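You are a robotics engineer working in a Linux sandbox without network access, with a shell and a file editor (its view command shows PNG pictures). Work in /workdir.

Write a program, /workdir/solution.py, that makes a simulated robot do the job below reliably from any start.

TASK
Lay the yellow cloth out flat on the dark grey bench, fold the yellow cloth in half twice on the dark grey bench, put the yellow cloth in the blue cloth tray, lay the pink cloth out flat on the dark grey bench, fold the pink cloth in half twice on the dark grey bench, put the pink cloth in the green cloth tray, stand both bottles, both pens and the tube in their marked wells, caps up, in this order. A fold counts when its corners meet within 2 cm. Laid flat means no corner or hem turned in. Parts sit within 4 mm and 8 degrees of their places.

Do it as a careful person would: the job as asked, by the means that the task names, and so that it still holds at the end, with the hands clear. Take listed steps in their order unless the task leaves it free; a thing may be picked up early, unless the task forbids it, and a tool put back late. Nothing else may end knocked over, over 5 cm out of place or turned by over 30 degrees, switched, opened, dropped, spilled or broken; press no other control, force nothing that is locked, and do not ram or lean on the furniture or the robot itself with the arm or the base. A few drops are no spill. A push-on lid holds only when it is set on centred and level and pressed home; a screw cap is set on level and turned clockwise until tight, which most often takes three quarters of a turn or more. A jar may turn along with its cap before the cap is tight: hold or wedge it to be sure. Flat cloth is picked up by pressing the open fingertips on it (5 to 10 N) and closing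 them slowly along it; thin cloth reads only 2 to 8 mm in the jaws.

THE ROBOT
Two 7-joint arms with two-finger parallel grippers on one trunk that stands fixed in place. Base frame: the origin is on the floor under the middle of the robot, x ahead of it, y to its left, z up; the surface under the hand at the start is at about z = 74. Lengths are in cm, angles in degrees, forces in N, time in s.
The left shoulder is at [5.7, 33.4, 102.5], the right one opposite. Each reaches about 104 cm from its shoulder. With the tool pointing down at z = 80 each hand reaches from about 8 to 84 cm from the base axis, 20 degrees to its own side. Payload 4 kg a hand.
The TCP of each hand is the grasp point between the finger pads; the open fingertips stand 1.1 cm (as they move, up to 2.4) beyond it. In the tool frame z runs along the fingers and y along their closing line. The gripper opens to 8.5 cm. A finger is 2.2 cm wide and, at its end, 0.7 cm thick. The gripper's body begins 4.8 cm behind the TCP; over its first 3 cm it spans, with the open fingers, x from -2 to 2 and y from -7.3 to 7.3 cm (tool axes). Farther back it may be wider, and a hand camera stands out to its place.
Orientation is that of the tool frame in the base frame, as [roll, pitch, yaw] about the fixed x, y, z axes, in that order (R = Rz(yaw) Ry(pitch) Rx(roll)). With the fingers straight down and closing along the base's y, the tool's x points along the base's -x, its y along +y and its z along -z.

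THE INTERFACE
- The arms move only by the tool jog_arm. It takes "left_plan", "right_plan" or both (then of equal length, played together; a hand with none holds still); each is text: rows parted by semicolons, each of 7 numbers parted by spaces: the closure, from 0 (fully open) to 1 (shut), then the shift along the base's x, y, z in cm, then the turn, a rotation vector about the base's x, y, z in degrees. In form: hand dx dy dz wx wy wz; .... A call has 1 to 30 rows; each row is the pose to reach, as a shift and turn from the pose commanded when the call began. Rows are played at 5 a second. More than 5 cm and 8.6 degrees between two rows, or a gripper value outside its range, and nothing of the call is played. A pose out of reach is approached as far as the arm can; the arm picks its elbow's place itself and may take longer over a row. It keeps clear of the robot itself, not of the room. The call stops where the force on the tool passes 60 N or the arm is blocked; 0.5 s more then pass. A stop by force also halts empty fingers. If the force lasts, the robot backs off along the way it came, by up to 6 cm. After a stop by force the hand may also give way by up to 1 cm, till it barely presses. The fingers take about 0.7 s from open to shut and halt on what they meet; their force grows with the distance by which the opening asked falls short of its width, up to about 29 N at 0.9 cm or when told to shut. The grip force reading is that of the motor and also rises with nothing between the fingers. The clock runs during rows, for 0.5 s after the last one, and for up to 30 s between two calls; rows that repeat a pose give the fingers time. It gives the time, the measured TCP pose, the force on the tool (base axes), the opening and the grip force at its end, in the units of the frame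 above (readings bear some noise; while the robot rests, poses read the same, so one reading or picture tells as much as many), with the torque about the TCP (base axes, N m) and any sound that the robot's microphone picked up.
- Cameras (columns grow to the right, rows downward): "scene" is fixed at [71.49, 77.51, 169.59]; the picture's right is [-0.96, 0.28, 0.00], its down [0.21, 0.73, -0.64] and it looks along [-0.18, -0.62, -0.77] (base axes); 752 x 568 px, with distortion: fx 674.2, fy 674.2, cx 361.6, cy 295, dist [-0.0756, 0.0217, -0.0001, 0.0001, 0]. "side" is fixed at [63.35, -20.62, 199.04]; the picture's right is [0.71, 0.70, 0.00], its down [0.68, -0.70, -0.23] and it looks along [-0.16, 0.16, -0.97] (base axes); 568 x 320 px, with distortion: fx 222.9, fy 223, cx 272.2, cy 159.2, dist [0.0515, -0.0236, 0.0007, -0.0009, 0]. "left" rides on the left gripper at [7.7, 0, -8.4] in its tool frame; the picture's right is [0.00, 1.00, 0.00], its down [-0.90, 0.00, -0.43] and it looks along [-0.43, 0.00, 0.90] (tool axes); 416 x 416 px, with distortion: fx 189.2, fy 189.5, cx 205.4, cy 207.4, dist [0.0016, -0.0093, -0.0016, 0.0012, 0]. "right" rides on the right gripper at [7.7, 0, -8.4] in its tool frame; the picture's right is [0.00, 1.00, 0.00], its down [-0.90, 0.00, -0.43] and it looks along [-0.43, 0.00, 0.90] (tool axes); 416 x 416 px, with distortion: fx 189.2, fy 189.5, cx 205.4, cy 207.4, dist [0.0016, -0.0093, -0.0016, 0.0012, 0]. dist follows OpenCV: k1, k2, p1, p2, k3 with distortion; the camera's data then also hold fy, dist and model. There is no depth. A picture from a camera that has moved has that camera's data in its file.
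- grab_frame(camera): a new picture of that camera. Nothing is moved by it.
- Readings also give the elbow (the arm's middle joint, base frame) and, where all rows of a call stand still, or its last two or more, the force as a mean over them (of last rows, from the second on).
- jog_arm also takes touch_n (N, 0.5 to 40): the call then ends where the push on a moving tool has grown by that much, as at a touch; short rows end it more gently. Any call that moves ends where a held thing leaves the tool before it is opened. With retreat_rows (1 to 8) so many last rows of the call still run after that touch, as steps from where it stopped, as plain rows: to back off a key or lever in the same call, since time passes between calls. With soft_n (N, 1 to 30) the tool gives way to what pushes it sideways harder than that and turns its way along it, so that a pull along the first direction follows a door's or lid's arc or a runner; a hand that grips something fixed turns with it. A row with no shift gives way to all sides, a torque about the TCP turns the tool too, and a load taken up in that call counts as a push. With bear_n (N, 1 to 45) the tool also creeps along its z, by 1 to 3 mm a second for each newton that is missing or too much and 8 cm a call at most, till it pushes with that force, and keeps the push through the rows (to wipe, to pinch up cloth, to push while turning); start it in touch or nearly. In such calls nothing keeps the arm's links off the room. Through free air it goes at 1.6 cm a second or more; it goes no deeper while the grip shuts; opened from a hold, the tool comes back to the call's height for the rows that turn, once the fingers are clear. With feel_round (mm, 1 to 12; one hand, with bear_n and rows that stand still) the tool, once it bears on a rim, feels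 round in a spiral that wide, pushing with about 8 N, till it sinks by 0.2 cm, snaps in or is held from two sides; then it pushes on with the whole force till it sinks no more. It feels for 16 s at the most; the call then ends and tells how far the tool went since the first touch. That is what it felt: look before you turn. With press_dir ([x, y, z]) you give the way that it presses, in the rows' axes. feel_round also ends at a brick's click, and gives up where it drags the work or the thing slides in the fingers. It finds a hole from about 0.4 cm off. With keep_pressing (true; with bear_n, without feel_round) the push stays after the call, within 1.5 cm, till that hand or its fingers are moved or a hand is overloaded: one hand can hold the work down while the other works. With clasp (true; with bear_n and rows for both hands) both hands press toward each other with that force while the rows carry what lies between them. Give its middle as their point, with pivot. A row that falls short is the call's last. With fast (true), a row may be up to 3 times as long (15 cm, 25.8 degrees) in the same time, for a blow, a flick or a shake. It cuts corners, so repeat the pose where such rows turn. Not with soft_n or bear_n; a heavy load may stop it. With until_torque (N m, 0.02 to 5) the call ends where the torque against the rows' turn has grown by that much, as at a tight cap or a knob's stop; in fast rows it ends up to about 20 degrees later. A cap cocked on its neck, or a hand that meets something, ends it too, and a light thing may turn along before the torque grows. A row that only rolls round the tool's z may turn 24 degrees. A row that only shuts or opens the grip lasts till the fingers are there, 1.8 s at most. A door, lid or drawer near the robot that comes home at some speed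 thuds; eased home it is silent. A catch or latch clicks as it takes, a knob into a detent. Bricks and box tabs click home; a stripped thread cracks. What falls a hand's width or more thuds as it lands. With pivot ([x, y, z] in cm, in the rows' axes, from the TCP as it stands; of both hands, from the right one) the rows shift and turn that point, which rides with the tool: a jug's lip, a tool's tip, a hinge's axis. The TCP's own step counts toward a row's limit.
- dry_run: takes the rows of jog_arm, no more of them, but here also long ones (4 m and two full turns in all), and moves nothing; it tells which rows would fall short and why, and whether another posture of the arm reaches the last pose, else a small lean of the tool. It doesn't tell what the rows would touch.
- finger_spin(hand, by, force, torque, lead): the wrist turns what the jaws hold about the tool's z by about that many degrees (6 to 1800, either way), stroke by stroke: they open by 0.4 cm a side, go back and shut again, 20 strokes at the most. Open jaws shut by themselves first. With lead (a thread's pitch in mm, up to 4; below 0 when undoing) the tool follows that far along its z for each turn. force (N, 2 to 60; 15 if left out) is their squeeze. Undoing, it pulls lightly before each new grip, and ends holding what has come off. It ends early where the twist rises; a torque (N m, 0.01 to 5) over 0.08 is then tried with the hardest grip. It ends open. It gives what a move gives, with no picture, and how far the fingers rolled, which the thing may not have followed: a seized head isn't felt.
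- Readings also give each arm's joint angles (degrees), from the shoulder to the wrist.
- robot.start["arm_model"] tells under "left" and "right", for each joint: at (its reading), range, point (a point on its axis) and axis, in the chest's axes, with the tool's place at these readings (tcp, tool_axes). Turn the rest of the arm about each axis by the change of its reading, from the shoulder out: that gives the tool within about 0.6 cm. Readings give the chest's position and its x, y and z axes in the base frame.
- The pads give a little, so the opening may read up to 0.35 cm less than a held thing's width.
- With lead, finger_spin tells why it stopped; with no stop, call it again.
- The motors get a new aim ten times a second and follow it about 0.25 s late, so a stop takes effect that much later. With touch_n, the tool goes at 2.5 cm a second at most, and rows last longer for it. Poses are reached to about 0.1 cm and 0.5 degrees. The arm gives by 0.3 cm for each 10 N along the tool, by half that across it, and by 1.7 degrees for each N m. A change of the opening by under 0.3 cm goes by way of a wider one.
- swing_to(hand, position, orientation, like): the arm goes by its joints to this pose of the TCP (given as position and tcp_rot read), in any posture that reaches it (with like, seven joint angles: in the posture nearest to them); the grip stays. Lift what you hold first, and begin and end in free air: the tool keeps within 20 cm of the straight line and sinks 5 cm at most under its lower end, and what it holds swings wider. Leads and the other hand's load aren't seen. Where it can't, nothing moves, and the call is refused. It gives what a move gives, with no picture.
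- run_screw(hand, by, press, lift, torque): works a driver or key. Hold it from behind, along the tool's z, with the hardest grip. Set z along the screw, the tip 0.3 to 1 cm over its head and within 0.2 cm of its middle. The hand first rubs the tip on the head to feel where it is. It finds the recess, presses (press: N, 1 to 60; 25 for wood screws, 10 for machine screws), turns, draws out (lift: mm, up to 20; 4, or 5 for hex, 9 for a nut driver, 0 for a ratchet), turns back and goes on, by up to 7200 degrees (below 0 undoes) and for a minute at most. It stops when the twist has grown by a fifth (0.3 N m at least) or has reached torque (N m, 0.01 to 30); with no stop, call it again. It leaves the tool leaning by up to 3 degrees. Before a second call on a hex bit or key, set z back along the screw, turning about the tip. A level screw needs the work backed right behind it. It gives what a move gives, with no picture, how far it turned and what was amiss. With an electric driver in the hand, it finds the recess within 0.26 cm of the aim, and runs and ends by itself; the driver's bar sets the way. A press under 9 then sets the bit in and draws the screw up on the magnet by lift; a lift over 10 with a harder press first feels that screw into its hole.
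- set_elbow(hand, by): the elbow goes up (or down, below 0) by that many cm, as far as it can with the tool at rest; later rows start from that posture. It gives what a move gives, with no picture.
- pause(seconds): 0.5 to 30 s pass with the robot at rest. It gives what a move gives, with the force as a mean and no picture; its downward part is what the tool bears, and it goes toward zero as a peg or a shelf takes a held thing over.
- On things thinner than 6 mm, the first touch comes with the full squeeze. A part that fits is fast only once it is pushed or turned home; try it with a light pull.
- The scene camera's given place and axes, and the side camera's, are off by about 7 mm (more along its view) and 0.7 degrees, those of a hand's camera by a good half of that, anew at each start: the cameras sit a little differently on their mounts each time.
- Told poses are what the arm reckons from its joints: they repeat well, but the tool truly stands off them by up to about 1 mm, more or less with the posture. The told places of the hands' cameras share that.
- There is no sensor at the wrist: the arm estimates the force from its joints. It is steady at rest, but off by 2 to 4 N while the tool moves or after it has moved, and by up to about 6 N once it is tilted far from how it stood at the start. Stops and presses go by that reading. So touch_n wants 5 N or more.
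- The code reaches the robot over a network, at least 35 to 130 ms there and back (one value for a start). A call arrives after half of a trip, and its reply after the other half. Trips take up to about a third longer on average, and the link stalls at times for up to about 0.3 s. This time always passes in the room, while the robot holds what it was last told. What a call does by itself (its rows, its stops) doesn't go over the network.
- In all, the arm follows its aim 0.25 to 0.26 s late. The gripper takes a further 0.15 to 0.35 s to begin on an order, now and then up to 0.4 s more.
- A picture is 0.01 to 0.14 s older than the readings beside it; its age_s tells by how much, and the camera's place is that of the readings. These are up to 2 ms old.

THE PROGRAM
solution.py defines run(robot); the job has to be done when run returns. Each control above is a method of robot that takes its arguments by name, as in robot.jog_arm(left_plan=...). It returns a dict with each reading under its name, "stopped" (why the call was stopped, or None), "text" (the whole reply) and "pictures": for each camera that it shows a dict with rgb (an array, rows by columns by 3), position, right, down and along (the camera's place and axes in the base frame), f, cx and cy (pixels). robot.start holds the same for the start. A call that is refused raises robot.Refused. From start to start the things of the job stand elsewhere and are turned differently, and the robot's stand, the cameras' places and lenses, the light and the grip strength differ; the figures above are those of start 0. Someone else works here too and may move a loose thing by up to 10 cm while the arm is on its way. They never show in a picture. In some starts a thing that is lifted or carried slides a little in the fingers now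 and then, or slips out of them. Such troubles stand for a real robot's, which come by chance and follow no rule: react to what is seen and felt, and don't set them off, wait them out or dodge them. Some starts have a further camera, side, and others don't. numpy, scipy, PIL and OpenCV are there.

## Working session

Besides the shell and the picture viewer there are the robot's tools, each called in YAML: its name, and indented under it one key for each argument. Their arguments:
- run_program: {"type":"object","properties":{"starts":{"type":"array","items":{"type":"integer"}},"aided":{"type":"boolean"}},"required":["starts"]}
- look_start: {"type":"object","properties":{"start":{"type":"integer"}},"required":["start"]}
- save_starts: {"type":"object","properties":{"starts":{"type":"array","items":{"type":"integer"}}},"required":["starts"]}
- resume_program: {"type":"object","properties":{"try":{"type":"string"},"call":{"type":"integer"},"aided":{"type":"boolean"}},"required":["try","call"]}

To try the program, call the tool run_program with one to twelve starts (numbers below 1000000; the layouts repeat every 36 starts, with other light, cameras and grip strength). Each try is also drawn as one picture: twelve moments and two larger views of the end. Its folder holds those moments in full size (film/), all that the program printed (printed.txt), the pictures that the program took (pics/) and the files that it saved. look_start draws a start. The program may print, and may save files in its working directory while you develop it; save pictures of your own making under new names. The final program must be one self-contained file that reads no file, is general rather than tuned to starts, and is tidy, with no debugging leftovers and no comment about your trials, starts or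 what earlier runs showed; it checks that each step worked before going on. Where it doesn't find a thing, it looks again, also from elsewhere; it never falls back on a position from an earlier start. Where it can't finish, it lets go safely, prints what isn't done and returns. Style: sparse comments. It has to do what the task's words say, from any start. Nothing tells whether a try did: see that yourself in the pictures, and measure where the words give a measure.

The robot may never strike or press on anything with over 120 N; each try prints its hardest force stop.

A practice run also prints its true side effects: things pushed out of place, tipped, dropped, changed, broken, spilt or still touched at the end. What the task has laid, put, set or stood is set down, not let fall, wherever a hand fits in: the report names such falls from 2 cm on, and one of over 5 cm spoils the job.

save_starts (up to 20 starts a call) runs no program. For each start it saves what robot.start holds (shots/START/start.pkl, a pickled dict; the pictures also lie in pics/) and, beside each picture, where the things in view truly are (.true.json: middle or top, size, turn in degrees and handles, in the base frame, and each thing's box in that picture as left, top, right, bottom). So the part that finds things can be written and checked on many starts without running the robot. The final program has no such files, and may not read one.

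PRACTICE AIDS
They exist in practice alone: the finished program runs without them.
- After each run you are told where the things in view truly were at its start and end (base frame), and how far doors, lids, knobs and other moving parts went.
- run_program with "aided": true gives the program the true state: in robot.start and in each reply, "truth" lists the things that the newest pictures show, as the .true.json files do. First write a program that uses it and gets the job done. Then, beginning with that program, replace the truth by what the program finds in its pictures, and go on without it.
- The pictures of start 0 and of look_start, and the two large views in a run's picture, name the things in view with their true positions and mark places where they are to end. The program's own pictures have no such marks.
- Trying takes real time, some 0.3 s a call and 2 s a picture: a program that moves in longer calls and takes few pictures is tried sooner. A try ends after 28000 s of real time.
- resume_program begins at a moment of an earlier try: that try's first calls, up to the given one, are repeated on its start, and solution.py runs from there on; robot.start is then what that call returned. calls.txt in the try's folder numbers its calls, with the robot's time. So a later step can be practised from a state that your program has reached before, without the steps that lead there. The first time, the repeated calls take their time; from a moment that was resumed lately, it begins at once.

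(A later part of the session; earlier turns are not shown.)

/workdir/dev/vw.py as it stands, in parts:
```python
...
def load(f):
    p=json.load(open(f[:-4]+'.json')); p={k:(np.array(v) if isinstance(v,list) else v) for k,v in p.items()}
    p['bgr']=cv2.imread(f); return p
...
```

View /workdir/v/a.png

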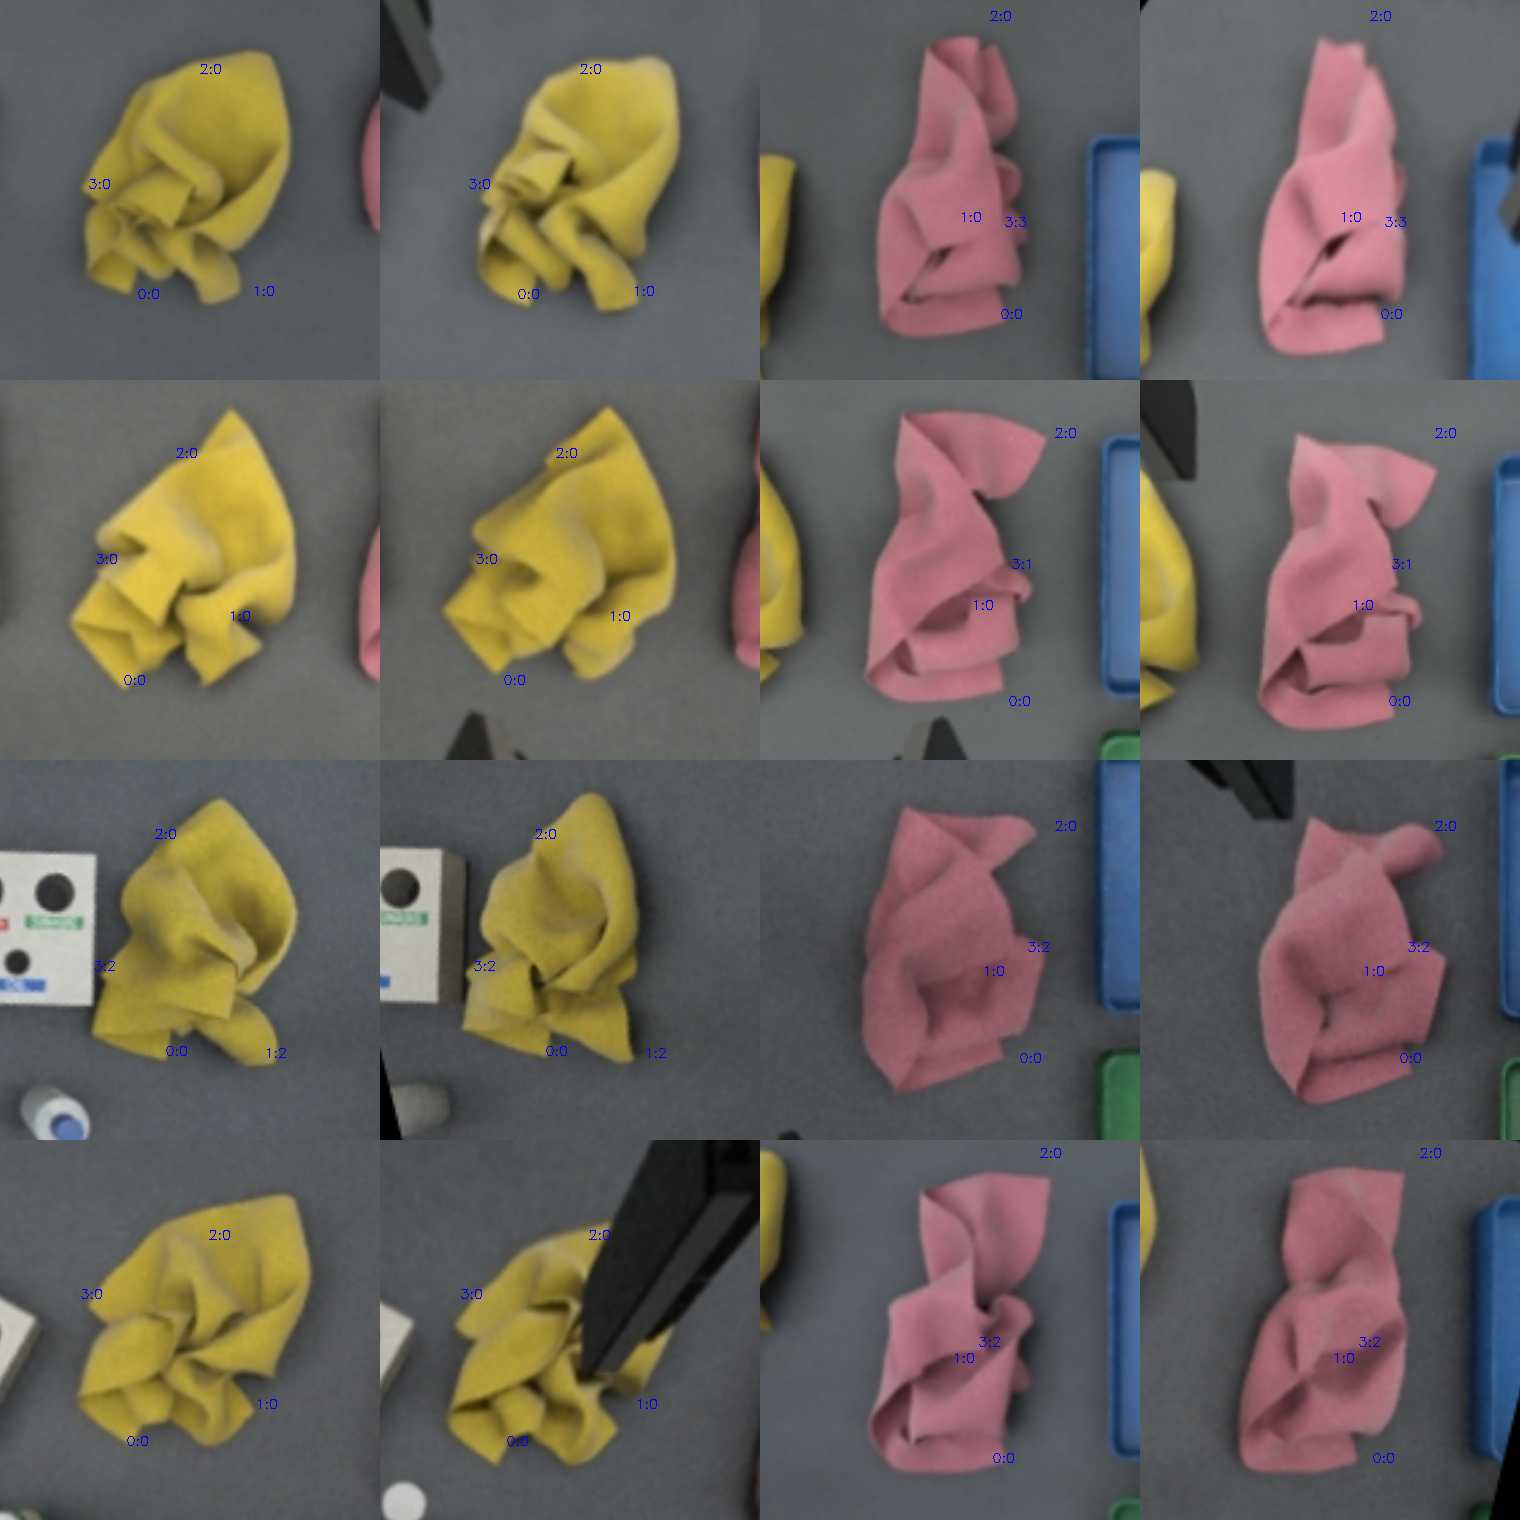

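```bash
cd /workdir; for s in 4 5 14 29; do echo == $s; grep -h "SEEN\|ROUND\|lay careful\|REGRIP" runs/035_start$s/log.txt | sed 's/\[\[.*//; s/dent/d/; s/whole/w/' | cut -c1-190 | head -30; done; python3 -c "
import json;T=json.load(open('shots/1/all.json'));print([x for x in T if 'cloth'==x['name'][-5:]] if isinstance(T,list) else T.keys())"
```

```text
== 4
SEEN yellow area 186 sides [18.74, 9.24, 19.46, 11.22] d 2.61 w True flat False TRUE open 0.26 top 81.1 sides [9.24, 6.19, 7.03, 16.69] 
ROUND 0 careful False keeper right [array([36.70885572, 16.78542413, 76.18313995]), array([44.21326532,  5.23642932, 76.05      ])]
lay careful False way -1 turn -33.81 span 13.62 taut 23.3
SEEN yellow area 216 sides [12.38, 25.56, 7.99, 21.76] d 2.97 w True flat False TRUE open 0.29 top 81.5 sides [13.02, 7.96, 2.97, 22.96] 
REGRIP right [43.6, -14.0] 0.32 None
SEEN yellow area 247 sides [10.56, 23.93, 10.36, 24.46] d 2.2 w True flat False TRUE open 0.35 top 78.1 sides [12.13, 12.68, 2.85, 26.2] 
ROUND 1 careful False keeper left [array([43.42716948, -2.87145817, 76.05      ]), array([ 38.34549664, -15.30429735,  76.18313995])]
lay careful False way 1 turn 22.55 span 13.01 taut 13.96
SEEN yellow area 235 sides [22.14, 10.8, 17.48, 18.19] d 3.99 w True flat False TRUE open 0.32 top 83.3 sides [16.12, 13.82, 5.1, 25.77] 
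REGRIP left [48.8, 9.6] 0.28 [array([62.43,  5.16, 80.42]), array([52.6132607 ,  6.47136903, 76.27378757])]
SEEN yellow area 207 sides [5.58, 16.93, 18.32, 24.24] d 4.15 w True flat False TRUE open 0.29 top 79.0 sides [16.4, 18.15, 5.56, 24.51] 
ROUND 2 careful False keeper right [array([59.97358743, 13.56054301, 76.05      ]), array([60.05377869, -2.16784728, 76.05      ])]
lay careful False way -1 turn -0.22 span 15.36 taut 16.71
SEEN yellow area 203 sides [16.01, 14.47, 20.25, 9.27] d 2.0 w False flat False TRUE open 0.36 top 81.5 sides [21.23, 18.96, 5.09, 19.63] 
REGRIP right [54.4, -4.4] 0.27 [array([50.49682425, -1.43770038, 76.05      ]), array([38.41, -9.81, 80.55])]
lay careful False way 1 turn 56.42 span 14.64 taut 17.99
SEEN yellow area 305 sides [25.81, 4.36, 25.89, 21.12] d 2.71 w True flat False TRUE open 0.42 top 80.4 sides [19.93, 19.94, 6.84, 25.24] 
ROUND 3 careful False keeper left [array([52.71795935,  2.67679949, 76.05      ]), array([ 62.06672418, -11.13268001,  76.05      ])]
lay careful False way -1 turn -34.87 span 16.25 taut 17.48
SEEN yellow area 275 sides [15.48, 12.45, 19.87, 25.16] d 3.61 w True flat False TRUE open 0.37 top 80.5 sides [18.24, 21.0, 19.72, 19.79] 
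REGRIP left [55.0, 3.6] 0.31 [array([38.43,  6.71, 80.55]), array([50.55415628,  1.52012682, 76.18313995])]
lay careful False way 1 turn -67.73 span 13.27 taut 13.89
SEEN yellow area 287 sides [16.49, 15.74, 18.88, 26.68] d 5.17 w False flat False TRUE open 0.4 top 77.3 sides [16.94, 23.47, 24.3, 18.4] 
SEEN yellow area 291 sides [17.02, 12.2, 20.2, 28.59] d 4.96 w True flat False TRUE open 0.4 top 77.3 sides [16.94, 23.47, 24.3, 18.4] 
ROUND 4 careful False keeper right [array([63.62059264,  2.56454529, 76.05      ]), array([47.89536471, -6.89206661, 76.05      ])]
lay careful False way -1 turn 60.09 span 18.19 taut 22.2
SEEN yellow area 153 sides [24.17, 8.96, 24.17, 8.96] d 5.34 w False flat False TRUE open 0.31 top 81.3 sides [16.05, 18.4, 17.18, 19.95] 
REGRIP right [48.4, -2.8] 0.31 [array([43.62528287, -1.56251657, 76.27378757]), array([ 38.46, -12.63,  80.52])]
lay careful False way 1 turn 25.47 span 12.14 taut 13.83
SEEN yellow area 278 sides [32.67, 13.35, 26.4, 15.55] d 10.26 w True flat False TRUE open 0.4 top 77.5 sides [23.31, 19.26, 17.74, 23.32] 
== 5
SEEN yellow area 200 sides [21.65, 13.27, 21.65, 13.27] d 5.99 w True flat False TRUE open 0.28 top 80.0 sides [5.33, 21.44, 7.49, 13.1] 
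ROUND 0 careful False keeper right [array([35.14372072, 12.77379361, 76.18313995]), array([32.06932531, -1.95839074, 76.05      ])]
lay careful False way -1 turn 11.4 span 14.98 taut 22.29
SEEN yellow area 395 sides [25.19, 19.81, 27.74, 11.43] d 1.8 w True flat False TRUE open 0.51 top 80.6 sides [16.69, 18.69, 13.69, 27.04] 
SEEN yellow area 420 sides [27.39, 21.59, 27.43, 10.08] d 2.45 w True flat False TRUE open 0.56 top 77.6 sides [18.54, 21.44, 13.69, 27.07] 
ROUND 1 careful True keeper None [array([36.47782768,  4.05184039, 76.05      ]), array([ 45.30847894, -17.41876267,  76.05      ])]
lay careful True way 1 turn -22.5 span 23.08 taut 24.08
SEEN yellow area 541 sides [23.21, 27.15, 16.73, 26.96] d 0.62 w True flat False TRUE open 0.74 top 77.0 sides [23.24, 27.55, 17.32, 26.61] 
ROUND 2 careful True keeper None [array([52.93723329,  8.6957674 , 76.05      ]), array([ 47.2229869 , -13.81490021,  76.05      ])]
lay careful True way -1 turn 14.44 span 23.06 taut 24.18
SEEN yellow area 539 sides [19.8, 27.17, 19.12, 27.17] d 0.74 w True flat False TRUE open 0.75 top 76.0 sides [20.85, 26.33, 19.51, 27.4] 
ROUND 3 careful True keeper None [array([43.48677402,  4.62893748, 76.05      ]), array([ 43.31343996, -18.77116128,  76.05      ])]
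lay careful True way 1 turn 0.22 span 23.17 taut 23.94
SEEN yellow area 610 sides [27.22, 21.51, 26.87, 23.16] d 0.83 w True flat False TRUE open 0.83 top 77.2 sides [21.01, 27.25, 22.91, 27.3] 
ROUND 4 careful True keeper None [array([44.78859134,  5.00590492, 76.05      ]), array([ 46.00078771, -18.19899706,  76.05      ])]
lay careful True way -1 turn -3.08 span 23.06 taut 24.02
SEEN yellow area 547 sides [20.09, 27.05, 19.28, 27.66] d 0.81 w True flat False TRUE open 0.74 top 76.0 sides [20.68, 26.68, 19.48, 27.47] 
ROUND 5 careful True keeper None [array([45.16670019,  3.52267382, 76.05      ]), array([ 43.25906459, -19.88921762,  76.05      ])]
lay careful True way 1 turn 4.86 span 23.03 taut 24.5
SEEN yellow area 568 sides [20.63, 27.64, 20.72, 26.85] d 1.31 w True flat False TRUE open 0.77 top 76.0 sides [20.93, 27.34, 20.67, 26.49] 
ROUND 6 careful True keeper None [array([48.96875611,  8.60960676, 76.05      ]), array([ 45.33437028, -14.23510414,  76.05      ])]
lay careful True way -1 turn 9.19 span 22.91 taut 23.95
SEEN yellow area 543 sides [20.1, 27.1, 18.95, 27.48] d 0.84 w True flat False TRUE open 0.74 top 75.9 sides [20.72, 26.55, 19.48, 27.61] 
ROUND 7 careful True keeper None [array([44.95499326,  3.35503618, 76.05      ]), array([ 42.87609633, -19.85931286,  76.05      ])]
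lay careful True way 1 turn 4.89 span 23.12 taut 24.38
SEEN yellow area 613 sides [27.54, 17.47, 27.65, 27.16] d 1.67 w True flat False TRUE open 0.84 top 76.3 sides [19.06, 27.4, 26.79, 26.8] 
ROUND 8 careful True keeper None [array([43.64968733,  0.57537404, 76.05      ]), array([ 50.23243934, -21.77133673,  76.05      ])]
lay careful True way -1 turn -16.28 span 23.08 taut 24.09
SEEN yellow area 567 sides [26.96, 21.61, 27.27, 19.61] d 0.58 w True flat False TRUE open 0.78 top 76.0 sides [21.84, 27.2, 19.46, 27.48] 
ROUND 9 careful True keeper None [array([43.22736941,  6.54640354, 76.05      ]), array([ 44.78965406, -17.06145345,  76.05      ])]
== 14
SEEN yellow area 150 sides [20.81, 4.54, 14.36, 14.12] d 4.04 w True flat False TRUE open 0.21 top 80.5 sides [5.41, 10.27, 17.22, 11.48] 
ROUND 0 careful False keeper left [array([48.29470777, -5.20239567, 76.05      ]), array([34.7606686 , -1.08972334, 76.18313995])]
lay careful False way 1 turn 107.45 span 14.24 taut 25.72
SEEN yellow area 282 sides [24.41, 19.71, 24.41, 19.71] d 12.68 w True flat False TRUE open 0.3 top 83.2 sides [17.02, 9.33, 14.52, 24.5] 
REGRIP left [51.4, -9.6] 0.31 [array([62.2 , -4.24, 80.49]), array([ 55.77857665, -12.05319978,  76.32140979])]
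lay careful False way -1 turn 39.54 span 9.88 taut 14.64
SEEN yellow area 240 sides [20.93, 13.01, 21.8, 12.62] d 5.41 w False flat False TRUE open 0.33 top 79.8 sides [17.49, 0.7, 8.73, 9.48] 
SEEN yellow area 242 sides [21.7, 13.23, 21.67, 12.37] d 5.5 w True flat False TRUE open 0.33 top 79.8 sides [17.49, 0.7, 8.73, 9.48] 
ROUND 1 careful False keeper right [array([ 37.98537019, -10.01379719,  76.05      ]), array([ 42.98178315, -27.48118904,  76.05      ])]
lay careful False way 1 turn -15.73 span 17.92 taut 29.82
SEEN yellow area 316 sides [31.46, 14.96, 31.46, 14.96] d 10.2 w True flat False TRUE open 0.4 top 79.8 sides [17.25, 14.71, 15.11, 26.24] 
SEEN yellow area 313 sides [30.78, 14.76, 30.78, 14.76] d 9.36 w True flat False TRUE open 0.43 top 78.0 sides [17.53, 14.71, 15.11, 26.93] 
ROUND 2 careful True keeper None [array([ 55.88449827, -10.29491878,  76.05      ]), array([ 67.14753951, -30.74167057,  76.05      ])]
lay careful True way -1 turn -29.24 span 22.86 taut 25.74
SEEN yellow area 570 sides [26.19, 21.68, 27.22, 20.52] d 2.21 w True flat False TRUE open 0.77 top 77.2 sides [20.93, 25.21, 20.76, 25.97] 
ROUND 3 careful False keeper right [array([47.50729545, -2.33053182, 76.05      ]), array([ 53.22958522, -21.05726749,  76.05      ])]
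lay careful False way 1 turn -17.0 span 19.08 taut 19.42
SEEN yellow area 606 sides [25.43, 23.51, 22.38, 28.22] d 3.03 w False flat False TRUE open 0.81 top 79.6 sides [23.5, 21.03, 22.3, 27.13] 
SEEN yellow area 652 sides [27.72, 25.34, 21.82, 27.78] d 1.42 w True flat False TRUE open 0.86 top 77.1 sides [25.14, 21.23, 22.3, 27.13] 
ROUND 4 careful True keeper None [array([47.36875611, -3.59039324, 76.05      ]), array([ 43.73437028, -26.43510414,  76.05      ])]
lay careful True way -1 turn 9.49 span 22.87 taut 23.67
SEEN yellow area 609 sides [23.34, 27.0, 22.63, 25.33] d 1.4 w True flat False TRUE open 0.8 top 76.9 sides [22.68, 25.11, 22.95, 25.21] 
ROUND 5 careful False keeper left [array([51.66246079, -6.78759418, 76.05      ]), array([ 51.68973418, -26.06941884,  76.05      ])]
lay careful False way 1 turn 0.24 span 18.96 taut 19.52
SEEN yellow area 584 sides [27.63, 23.12, 24.57, 23.57] d 4.8 w False flat False TRUE open 0.8 top 79.3 sides [21.39, 21.68, 20.95, 26.78] 
SEEN yellow area 604 sides [27.49, 23.47, 25.29, 22.13] d 1.25 w True flat False TRUE open 0.8 top 77.3 sides [21.39, 20.9, 23.01, 26.78] 
ROUND 6 careful True keeper None [array([46.04694785, -6.83951836, 76.05      ]), array([ 48.12101916, -29.65430282,  76.05      ])]
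lay careful True way -1 turn -4.87 span 22.72 taut 23.55
SEEN yellow area 585 sides [26.58, 23.46, 27.31, 19.68] d 1.41 w True flat False TRUE open 0.78 top 77.0 sides [22.46, 24.95, 20.45, 25.41] 
ROUND 7 careful False keeper right [array([50.86719563, -5.06715875, 76.05      ]), array([ 52.2181475 , -24.46315584,  76.05      ])]
== 29
SEEN yellow area 299 sides [17.86, 25.42, 7.55, 22.7] d 2.05 w True flat False TRUE open 0.38 top 79.2 sides [13.39, 10.79, 20.67, 13.14] 
ROUND 0 careful False keeper right [array([47.57943141, 19.93189706, 76.05      ]), array([39.02311602,  4.60499887, 76.05      ])]
lay careful False way -1 turn 30.05 span 16.94 taut 19.38
SEEN yellow area 381 sides [14.73, 21.82, 23.66, 21.21] d 2.83 w False flat False TRUE open 0.5 top 80.7 sides [14.0, 20.04, 26.42, 20.09] 
REGRIP right [59.4, 2.8] 0.28 [array([54.50827366,  2.3969959 , 76.18313995]), array([42.85, -6.55, 80.44])]
lay careful False way 1 turn 53.47 span 14.68 taut 16.09
SEEN yellow area 351 sides [24.74, 9.82, 23.09, 24.42] d 2.59 w True flat False TRUE open 0.48 top 77.7 sides [16.07, 22.75, 20.08, 19.99] 
ROUND 1 careful False keeper right [array([65.53833096, 10.76323407, 76.05      ]), array([53.04858627,  5.62454943, 76.18313995])]
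lay careful False way -1 turn 67.37 span 12.26 taut 12.95
SEEN yellow area 298 sides [17.14, 26.12, 24.35, 12.34] d 8.43 w False flat False TRUE open 0.46 top 80.7 sides [17.27, 19.06, 13.97, 14.97] 
REGRIP right [62.4, 10.2] 0.3 [array([57.79848086,  8.51595084, 76.05      ]), array([42.88, -3.27, 80.38])]
lay careful False way 1 turn 52.1 span 19.21 taut 24.52
SEEN yellow area 440 sides [25.98, 22.6, 23.55, 23.71] d 10.63 w True flat False TRUE open 0.57 top 77.7 sides [21.89, 25.12, 25.79, 18.18] 
ROUND 2 careful True keeper None [array([54.1318392 ,  4.32934684, 76.05      ]), array([ 70.43490978, -10.08599978,  76.05      ])]
lay careful True way -1 turn -48.77 span 21.63 taut 23.37
SEEN yellow area 481 sides [25.25, 16.18, 26.72, 27.79] d 4.98 w True flat False TRUE open 0.66 top 77.5 sides [19.19, 26.21, 27.01, 19.23] 
ROUND 3 careful True keeper None [array([38.48662723, 12.99715666, 76.05      ]), array([60.37696517,  7.99857555, 76.05      ])]
lay careful True way 1 turn -77.82 span 22.42 taut 24.21
SEEN yellow area 541 sides [20.27, 27.25, 19.41, 26.52] d 1.31 w True flat False TRUE open 0.73 top 76.6 sides [20.32, 26.61, 18.81, 27.12] 
ROUND 4 careful True keeper None [array([59.59920712, 13.79599768, 76.05      ]), array([58.38984833, -9.00905365, 76.05      ])]
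lay careful True way -1 turn 2.86 span 22.63 taut 24.12
SEEN yellow area 537 sides [20.54, 26.88, 18.4, 27.78] d 1.05 w True flat False TRUE open 0.72 top 76.7 sides [19.81, 27.2, 18.22, 26.76] 
ROUND 5 careful True keeper None [array([49.7 , 15.4 , 76.05]), array([49.7 , -8.2 , 76.05])]
lay careful True way 1 turn 0.2 span 23.3 taut 23.96
SEEN yellow area 629 sides [27.01, 23.69, 26.88, 22.82] d 0.74 w True flat False TRUE open 0.84 top 76.1 sides [22.53, 27.31, 21.92, 27.5] 
ROUND 6 careful True keeper None [array([55.3 , 14.6 , 76.05]), array([55.3 , -9.  , 76.05])]
lay careful True way -1 turn 0.07 span 23.36 taut 24.63
SEEN yellow area 725 sides [26.93, 27.07, 27.59, 25.68] d 0.79 w True flat False TRUE open 0.95 top 75.7 sides [26.57, 27.35, 25.59, 27.01] 
ROUND 7 careful True keeper None [array([53.79844037, 16.20046396, 76.05      ]), array([55.01202413, -7.20436581, 76.05      ])]
lay careful True way 1 turn -3.23 span 23.22 taut 24.07
dict_keys(['yellow cloth', 'pink cloth', 'kit block', 'alcohol bottle', 'cleaner bottle', 'swab tube', 'flux pen', 'oil pen', 'green cloth tray', 'blue cloth tray', 'bench'])
```

```bash
cd /workdir; python3 dev/sv.py 035_start4,035_start14,035_start5,035_start29 222 :14
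```

```text
(no output)
```

View /workdir/v/a.png

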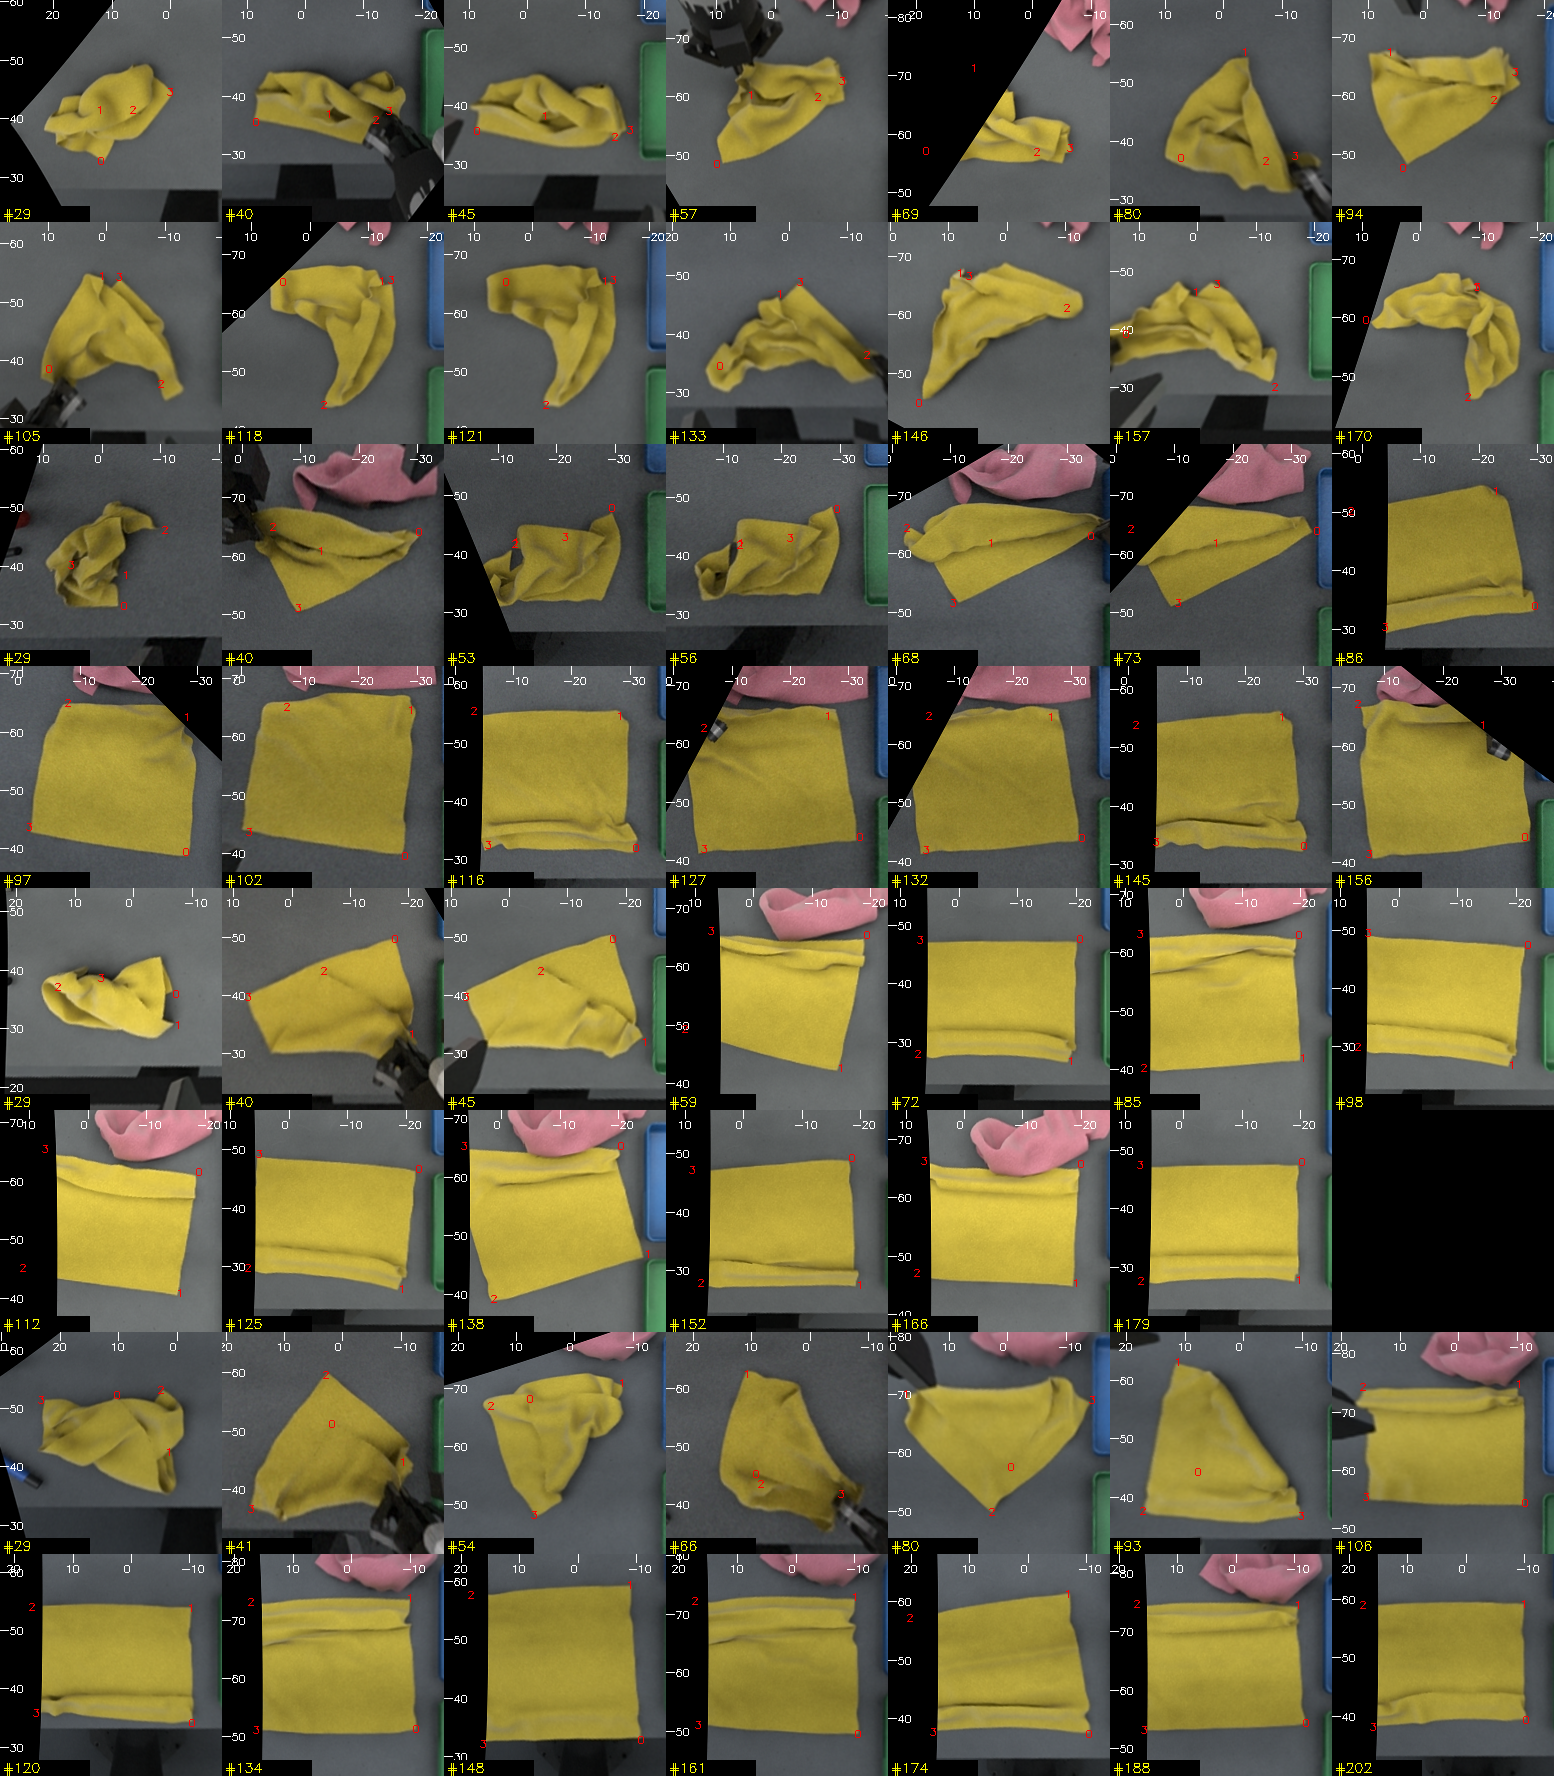

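```bash
cd /workdir; sed -n '/^#72 /,/^#98 /p' runs/035_start5/log.txt | cut -c1-230; echo; sed -n '/^#134 /,/^#148 /p' runs/035_start29/log.txt | cut -c1-230; grep -n "N\b" runs/035_start4/log.txt | grep -i "force\|block\|near" | cut -c1-330
```

```text
#72 grab 1s t=170.1 right  
SEEN yellow area 539 sides [19.8, 27.17, 19.12, 27.17] dent 0.74 whole True flat False TRUE open 0.75 top 76.0 sides [20.85, 26.33, 19.51, 27.4] [[47.7, -20.6, 74.1], [26.9, -19.1, 74.1], [28.1, 7.2, 74.3], [47.6, 6.8, 74.1]]
ROUND 3 careful True keeper None [array([43.48677402,  4.62893748, 76.05      ]), array([ 43.31343996, -18.77116128,  76.05      ])]
#73 jog_ 2s t=172.8 l 43.5 4.7 87.1 y89 l0,0 F0,0,0 w5.95/0 r 43.3 -18.7 87.0 y-90 l0,-0 F0,-0,0 w5.98/0   
#74 jog_ 2s t=174.1 l 43.5 4.5 76.7 y90 l0,-0 F0,1,1 w5.95/0 r 43.3 -18.8 76.7 y-90 l-0,0 F-1,-2,-0 w5.98/0   
#75 jog_ 5s t=175.9 l 43.5 4.5 76.0 y90 l0,-0 F-0,1,9 w6.09/2 r 43.4 -18.8 76.0 y-90 l0,0 F-3,-2,9 w6.12/2  {'bear_n': 8, 'press_dir': [0, 0, -1]} 
#76 jog_ 27s t=184.5 l 43.5 4.4 76.6 y90 l0,-0 F-0,0,8 w0.88/22 r 43.4 -18.7 76.6 y-91 l0,0 F0,-0,8 w0.32/21  {'bear_n': 8, 'press_dir': [0, 0, -1]} 
#77 jog_ 12s t=187.1 l 24.9 5.3 101.1 y90 l0,-0 F0,0,-1 w0.32/22 r 24.9 -18.1 101.1 y-90 l-0,0 F2,-0,-1 w0.32/22   
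#78 jog_ 3s t=188.2 l 24.9 5.5 101.1 y90 l0,-1 F0,-2,0 w0.32/22 r 24.9 -18.4 101.1 y-90 l-0,1 F-0,2,2 w0.32/22  {'touch_n': 5} stopped in row 3 (right hand): the force on the tool changed by as much as was asked; the commanded pos
lay careful True way 1 turn 0.22 span 23.17 taut 23.94
#79 jog_ 16s t=192.4 l 56.1 5.3 77.0 y90 l0,0 F1,-1,3 w0.32/22 r 56.1 -18.2 77.0 y-90 l0,-0 F1,-0,2 w0.28/22   
#80 jog_ 5s t=193.6 l 56.0 5.2 77.0 y90 l0,0 F0,-1,5 w0.32/22 r 56.1 -18.2 76.9 y-90 l-0,-0 F1,1,4 w0.28/21  {'bear_n': 5, 'press_dir': [0, 0, -1]} 
#81 jog_ 8s t=195.7 l 61.4 5.3 76.6 y91 l-0,0 F-1,-1,-1 w5.98/0 r 61.5 -18.3 76.7 y-90 l-0,-0 F-2,-1,-1 w5.98/0  {'bear_n': 5, 'press_dir': [0, 0, -1]} 
#82 jog_ 4s t=197.6 l 61.4 5.2 82.6 y91 l-0,0 F1,0,-1 w5.98/0 r 61.5 -18.3 82.7 y-90 l-0,-0 F1,-1,-0 w5.98/0   
#83 jog_ 2s t=199.6 l 46.0 6.1 107.0 y90 l-0,0 F2,0,-3 w8.50/0 r 46.0 -19.0 107.0 y-90 l0,0 F1,-1,-1 w8.50/0   
#84 grab 1s t=199.6 left  
#85 grab 1s t=199.6 right  
SEEN yellow area 610 sides [27.22, 21.51, 26.87, 23.16] dent 0.83 whole True flat False TRUE open 0.83 top 77.2 sides [21.01, 27.25, 22.91, 27.3] [[63.1, -19.7, 74.1], [42.1, -20.4, 74.1], [40.4, 6.8, 74.1], [63.3, 7.6, 74.1]]
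ROUND 4 careful True keeper None [array([44.78859134,  5.00590492, 76.05      ]), array([ 46.00078771, -18.19899706,  76.05      ])]
#86 jog_ 2s t=201.5 l 44.8 5.0 87.0 y93 l0,0 F1,0,-1 w5.98/0 r 46.0 -18.2 87.0 y-87 l-0,-0 F0,-1,-0 w5.98/0   
#87 jog_ 2s t=203.4 l 44.8 5.0 76.8 y93 l-0,-0 F0,0,-1 w5.98/0 r 46.0 -18.2 76.8 y-87 l0,-0 F-1,-2,0 w5.98/0   
#88 jog_ 4s t=205.2 l 44.9 4.9 76.0 y93 l0,-0 F1,2,8 w6.05/2 r 46.1 -18.3 76.0 y-87 l0,-0 F-1,-0,7 w6.05/1  {'bear_n': 8, 'press_dir': [0, 0, -1]} 
#89 jog_ 29s t=214.2 l 44.9 4.9 76.6 y93 l0,-0 F1,1,8 w0.32/22 r 46.1 -18.1 76.6 y-87 l0,0 F-0,-0,7 w1.29/22  {'bear_n': 8, 'press_dir': [0, 0, -1]} 
#90 jog_ 14s t=217.7 l 66.9 5.2 101.0 y90 l7,-3 F2,1,-1 w0.32/22 r 66.9 -18.1 101.2 y-90 l-0,-0 F-2,-2,0 w1.29/22   
#91 jog_ 4s t=219.0 l 66.8 5.5 101.2 y90 l7,-3 F1,-0,-2 w0.32/22 r 66.9 -18.5 101.1 y-90 l-0,-0 F0,1,-0 w1.29/22  {'touch_n': 5} stopped in row 3 (right hand): the force on the tool changed by as much as was asked; the commanded p
lay careful True way -1 turn -3.08 span 23.06 taut 24.02
#92 jog_ 18s t=223.2 l 36.1 5.4 76.9 y90 l-0,-0 F0,1,3 w0.32/22 r 36.0 -18.4 76.9 y-90 l0,0 F-2,1,0 w1.29/22   
#93 jog_ 4s t=224.4 l 36.1 5.3 76.9 y90 l-0,-0 F1,0,5 w0.32/22 r 36.1 -18.4 76.7 y-90 l0,0 F-1,-1,5 w1.29/21  {'bear_n': 5, 'press_dir': [0, 0, -1]} 
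#94 jog_ 8s t=226.6 l 30.6 5.4 76.7 y90 l0,0 F1,1,1 w5.98/0 r 30.5 -18.4 76.4 y-90 l0,0 F1,-1,-2 w5.98/0  {'bear_n': 5, 'press_dir': [0, 0, -1]} 
#95 jog_ 3s t=228.3 l 30.6 5.4 82.6 y90 l-0,0 F1,0,0 w5.98/0 r 30.5 -18.4 82.4 y-90 l0,0 F0,-2,-3 w5.98/0   
#96 jog_ 2s t=230.2 l 45.9 6.0 107.0 y90 l0,-0 F0,0,-1 w8.50/0 r 46.0 -19.0 107.0 y-90 l0,-0 F-2,-1,-2 w8.50/0   
#97 grab 1s t=230.2 left  
#98 grab 1s t=230.2 right  

#134 grab 1s t=352.8 right  
SEEN yellow area 629 sides [27.01, 23.69, 26.88, 22.82] dent 0.74 whole True flat False TRUE open 0.84 top 76.1 sides [22.53, 27.31, 21.92, 27.5] [[51.4, -11.0, 74.1], [73.9, -9.9, 74.2], [73.1, 17.4, 74.1], [51.2, 16.5, 74.1]]
ROUND 6 careful True keeper None [array([55.3 , 14.6 , 76.05]), array([55.3 , -9.  , 76.05])]
#135 jog_ 3s t=355.5 l 55.3 14.7 87.1 y90 l0,0 F0,-1,-1 w6.00/0 r 55.3 -9.0 87.1 y-90 l0,-0 F-1,1,-1 w6.00/0   
#136 jog_ 2s t=356.6 l 55.2 14.5 76.7 y90 l-0,-0 F-1,-0,1 w6.00/0 r 55.3 -9.0 76.8 y-90 l0,0 F0,-0,0 w6.00/0   
#137 jog_ 4s t=358.4 l 55.3 14.5 76.0 y90 l-0,-0 F-1,-1,8 w6.05/1 r 55.4 -9.0 76.1 y-90 l0,0 F-1,-2,8 w6.07/2  {'bear_n': 8, 'press_dir': [0, 0, -1]} 
#138 jog_ 51s t=373.2 l 55.4 14.5 76.5 y90 l-0,-0 F0,-2,7 w0.31/20 r 55.4 -8.9 76.6 y-90 l-0,0 F-3,-1,7 w0.43/4  {'bear_n': 8, 'press_dir': [0, 0, -1]} 
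#139 jog_ 11s t=375.9 r 55.4 -8.9 76.7 y-90 l0,0 F-2,0,2 w0.31/21   
#140 jog_ 12s t=378.6 l 75.6 14.8 101.0 y90 l15,-4 F0,-0,-1 w0.31/21 r 75.6 -8.7 100.9 y-90 l19,7 F-0,-1,1 w0.31/21   
#141 jog_ 5s t=380.0 l 75.5 15.5 101.0 y90 l15,-4 F-1,-3,-1 w0.31/21 r 75.6 -9.1 100.9 y-90 l19,7 F-1,2,0 w0.31/21  {'touch_n': 5} stopped in row 3 (left hand): the force on the tool changed by as much as was asked; the commanded 
lay careful True way -1 turn 0.07 span 23.36 taut 24.63
#142 jog_ 17s t=384.2 l 44.9 15.2 76.9 y90 l0,0 F-1,-2,2 w0.31/21 r 44.8 -9.0 76.9 y-90 l0,0 F-1,2,4 w0.31/21   
#143 jog_ 5s t=385.4 l 44.9 15.2 76.8 y90 l0,0 F-1,-2,3 w0.31/21 r 44.8 -9.1 77.0 y-90 l0,0 F-0,2,4 w0.31/20  {'bear_n': 5, 'press_dir': [0, 0, -1]} 
#144 jog_ 10s t=387.6 l 39.4 15.3 76.6 y90 l0,0 F-0,0,-2 w6.07/0 r 39.3 -9.1 76.9 y-90 l-0,-0 F-2,-1,-2 w6.00/0  {'bear_n': 5, 'press_dir': [0, 0, -1]} 
#145 jog_ 3s t=388.5 l 39.4 15.2 82.6 y90 l0,0 F0,-0,-1 w6.07/0 r 39.3 -9.1 82.9 y-90 l0,-0 F-1,-1,-0 w6.00/0   
#146 jog_ 3s t=391.4 l 54.7 15.6 107.0 y90 l-0,0 F-0,-0,-1 w8.52/0 r 54.8 -9.4 107.1 y-90 l0,0 F-1,-1,1 w8.52/0   
#147 grab 1s t=391.4 left  
#148 grab 1s t=391.4 right  
78:#65 jog_ 2s t=169.3 l 61.1 9.4 98.7 y77 l1,10 F2,-2,-2 w4.03/0 r 51.7 2.4 97.7 y-117 l8,4 F1,1,-1 w4.00/0   stopped in row 5 (left hand): the force on the tool passed its limit at 69 N (the readings are from after the stop) (hand on the other arm); the commanded pose is now the measured one
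79:#66 jog_ 1s t=170.7 l 61.7 9.0 105.8 y74 l-1,4 F2,0,-1 w4.90/0 r 51.2 2.4 105.6 y-119 l9,9 F2,-4,2 w4.90/0   stopped in row 4 (left hand): the force on the tool passed its limit at 60 N (the readings are from after the stop); the commanded pose is now the measured one
```

```bash
cd /workdir; cut -c1-420 runs/021_start1/printed.txt | head -12; cat dev/e13.py | head -20; grep -l dry_run dev/*.py; python3 - <<'E'
import pickle,json,numpy as np
s=pickle.load(open('shots/1/start.pkl','rb'))
for j in s['arm_model']['left']['joints'] if 'joints' in s['arm_model']['left'] else s['arm_model']['left'].items(): print(j)
T=json.load(open('shots/1/all.json'))
for k in ('kit block','flux pen','alcohol bottle','blue cloth tray'): print(T[k])
print([round(json.load(open(f'shots/{i}/all.json'))[p].get('yaw',json.load(open(f'shots/{i}/all.json'))[p].get('turn',0))) for i in range(36) for p in ('flux pen','oil pen')])
print([round(json.load(open(f'shots/{i}/all.json'))[p].get('yaw',0)) for i in range(36) for p in ('blue cloth tray',)])
E
```

```text
dict_keys(['stopped', 'text', 'right hand would fall short', 'pictures']) right hand would fall short: row 25 (row 25: the arm would meet the other arm; short by 0.5 cm and 0.0 degrees; another posture of the arm reaches the last pose)
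0 0 ['right hand would fall short: row 25 (row 25: the arm would meet the other arm; short by 0.5 cm and 0.0 degrees', 'every row is in reach', 'every row is in reach']
45 -45 ['every row is in reach', 'every row is in reach', 'every row is in reach']
90 -90 ['every row is in reach', 'every row is in reach', 'every row is in reach']
135 -135 ['every row is in reach', 'every row is in reach', 'every row is in reach']
180 -180 ['every row is in reach', 'every row is in reach', 'every row is in reach']
225 -225 ['every row is in reach', 'every row is in reach', 'every row is in reach']
270 -270 ['every row is in reach', 'every row is in reach', 'every row is in reach']
270 -90 ['every row is in reach', 'every row is in reach', 'every row is in reach']
180 0 ['every row is in reach', 'every row is in reach', 'every row is in reach']
225 -45 ['every row is in reach', 'every row is in reach', 'every row is in reach']
-30 0 ['left hand would fall short: row 26 (row 26: the arm would meet the other arm; short by 0.4 cm and 0.0 degrees;', 'every row is in reach', 'every row is in reach']


def run(robot):
    b = Bot(robot)
    b.grip = {"left": 1.0, "right": 1.0}
    yl, yr = b.pos("left")[1] - 0.3, b.pos("right")[1] + 0.3
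    path = [(48, 102), (36, 102), (58, 81), (66, 80)]
    b.go(left=[([x, yl, z], None, None) for x, z in path], right=[([x, yr, z], None, None) for x, z in path], step=3)
    show(b)
    b.go(left=(None, None, 0.3), right=(None, None, 0.3), hold=2)
    b.go(left=[([66, yl, 86], None, None), ([53, 5, 105], None, 0.0)], right=[([66, yr, 86], None, None), ([45, -32, 100], None, 0.0)])
    show(b, cam="left")
('at', [-8.85, 16.29, -41.59, 88.87, 10.87, 78.95, 146.29])
('range', [[-175.0, 175.0], [-126.0, 126.0], [-175.0, 175.0], [2.0, 145.0], [-175.0, 175.0], [-117.0, 117.0], [-175.0, 175.0]])
('point', [[6.0, 33.0, -12.84], [5.92, 33.53, 0.0], [11.65, 35.07, 20.19], [17.15, 35.44, 40.51], [33.85, 23.56, 36.65], [42.49, 17.78, 34.63], [42.48, 17.74, 17.88]])
('axis', [[0.0, 0.0, -1.0], [-0.1538, 0.9881, 0.0], [0.2771, 0.0431, 0.9599], [0.5145, 0.837, -0.1862], [0.8168, -0.5445, -0.1908], [0.5545, 0.8322, -0.001], [0.0002, -0.0013, -1.0]])
('slides', [False, False, False, False, False, False, False])
('tcp', [42.49, 17.72, 3.68])
('tool_axes', [[-1.0, -0.0006, -0.0002], [-0.0006, 1.0, -0.0013], [0.0002, -0.0013, -1.0]])
{'name': 'kit block', 'centre': [58.5, 33.6, 75.5], 'size': [17.0, 11.0, 3.0], 'yaw': -76.0, 'tilt': 0, 'foot_top_z': [74.0, 77.0], 'box': [244, 203, 285, 252]}
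{'name': 'flux pen', 'centre': [46.7, 26.4, 74.8], 'size': [1.6, 1.6, 12.5], 'yaw': -9.0, 'tilt': 90, 'foot_top_z': [73.9, 75.7], 'box': [284, 189, 290, 219]}
{'name': 'alcohol bottle', 'centre': [47.9, 48.0, 78.7], 'size': [3.6, 3.6, 9.4], 'yaw': 178.0, 'tilt': 0, 'foot_top_z': [74.0, 83.4], 'box': [293, 251, 303, 262]}
{'name': 'blue cloth tray', 'centre': [59.3, -29.5, 75.2], 'size': [19.5, 19.5, 2.5], 'yaw': -90.0, 'tilt': 0, 'foot_top_z': [74.0, 76.5], 'box': [208, 73, 257, 120]}
[15, -4, -9, 36, 5, 0, 12, 8, 23, -3, 3, -7, 18, 27, 11, 32, 31, -16, 17, -3, 16, -14, 26, 2, 13, 0, -11, -19, 10, 23, 13, 21, -3, -6, 2, 7, 9, 3, -11, -2, 2, 21, 21, -2, 34, -8, -15, 18, -32, 31, 7, 5, 34, -15, -1, 6, 1, -10, 13, -32, 2, 18, -17, 7, 1, 13, -7, -32, 11, -6, 4, 0]Traceback (most recent call last):
  File "<stdin>", line 7, in <module>
KeyError: 'blue cloth tray'
```

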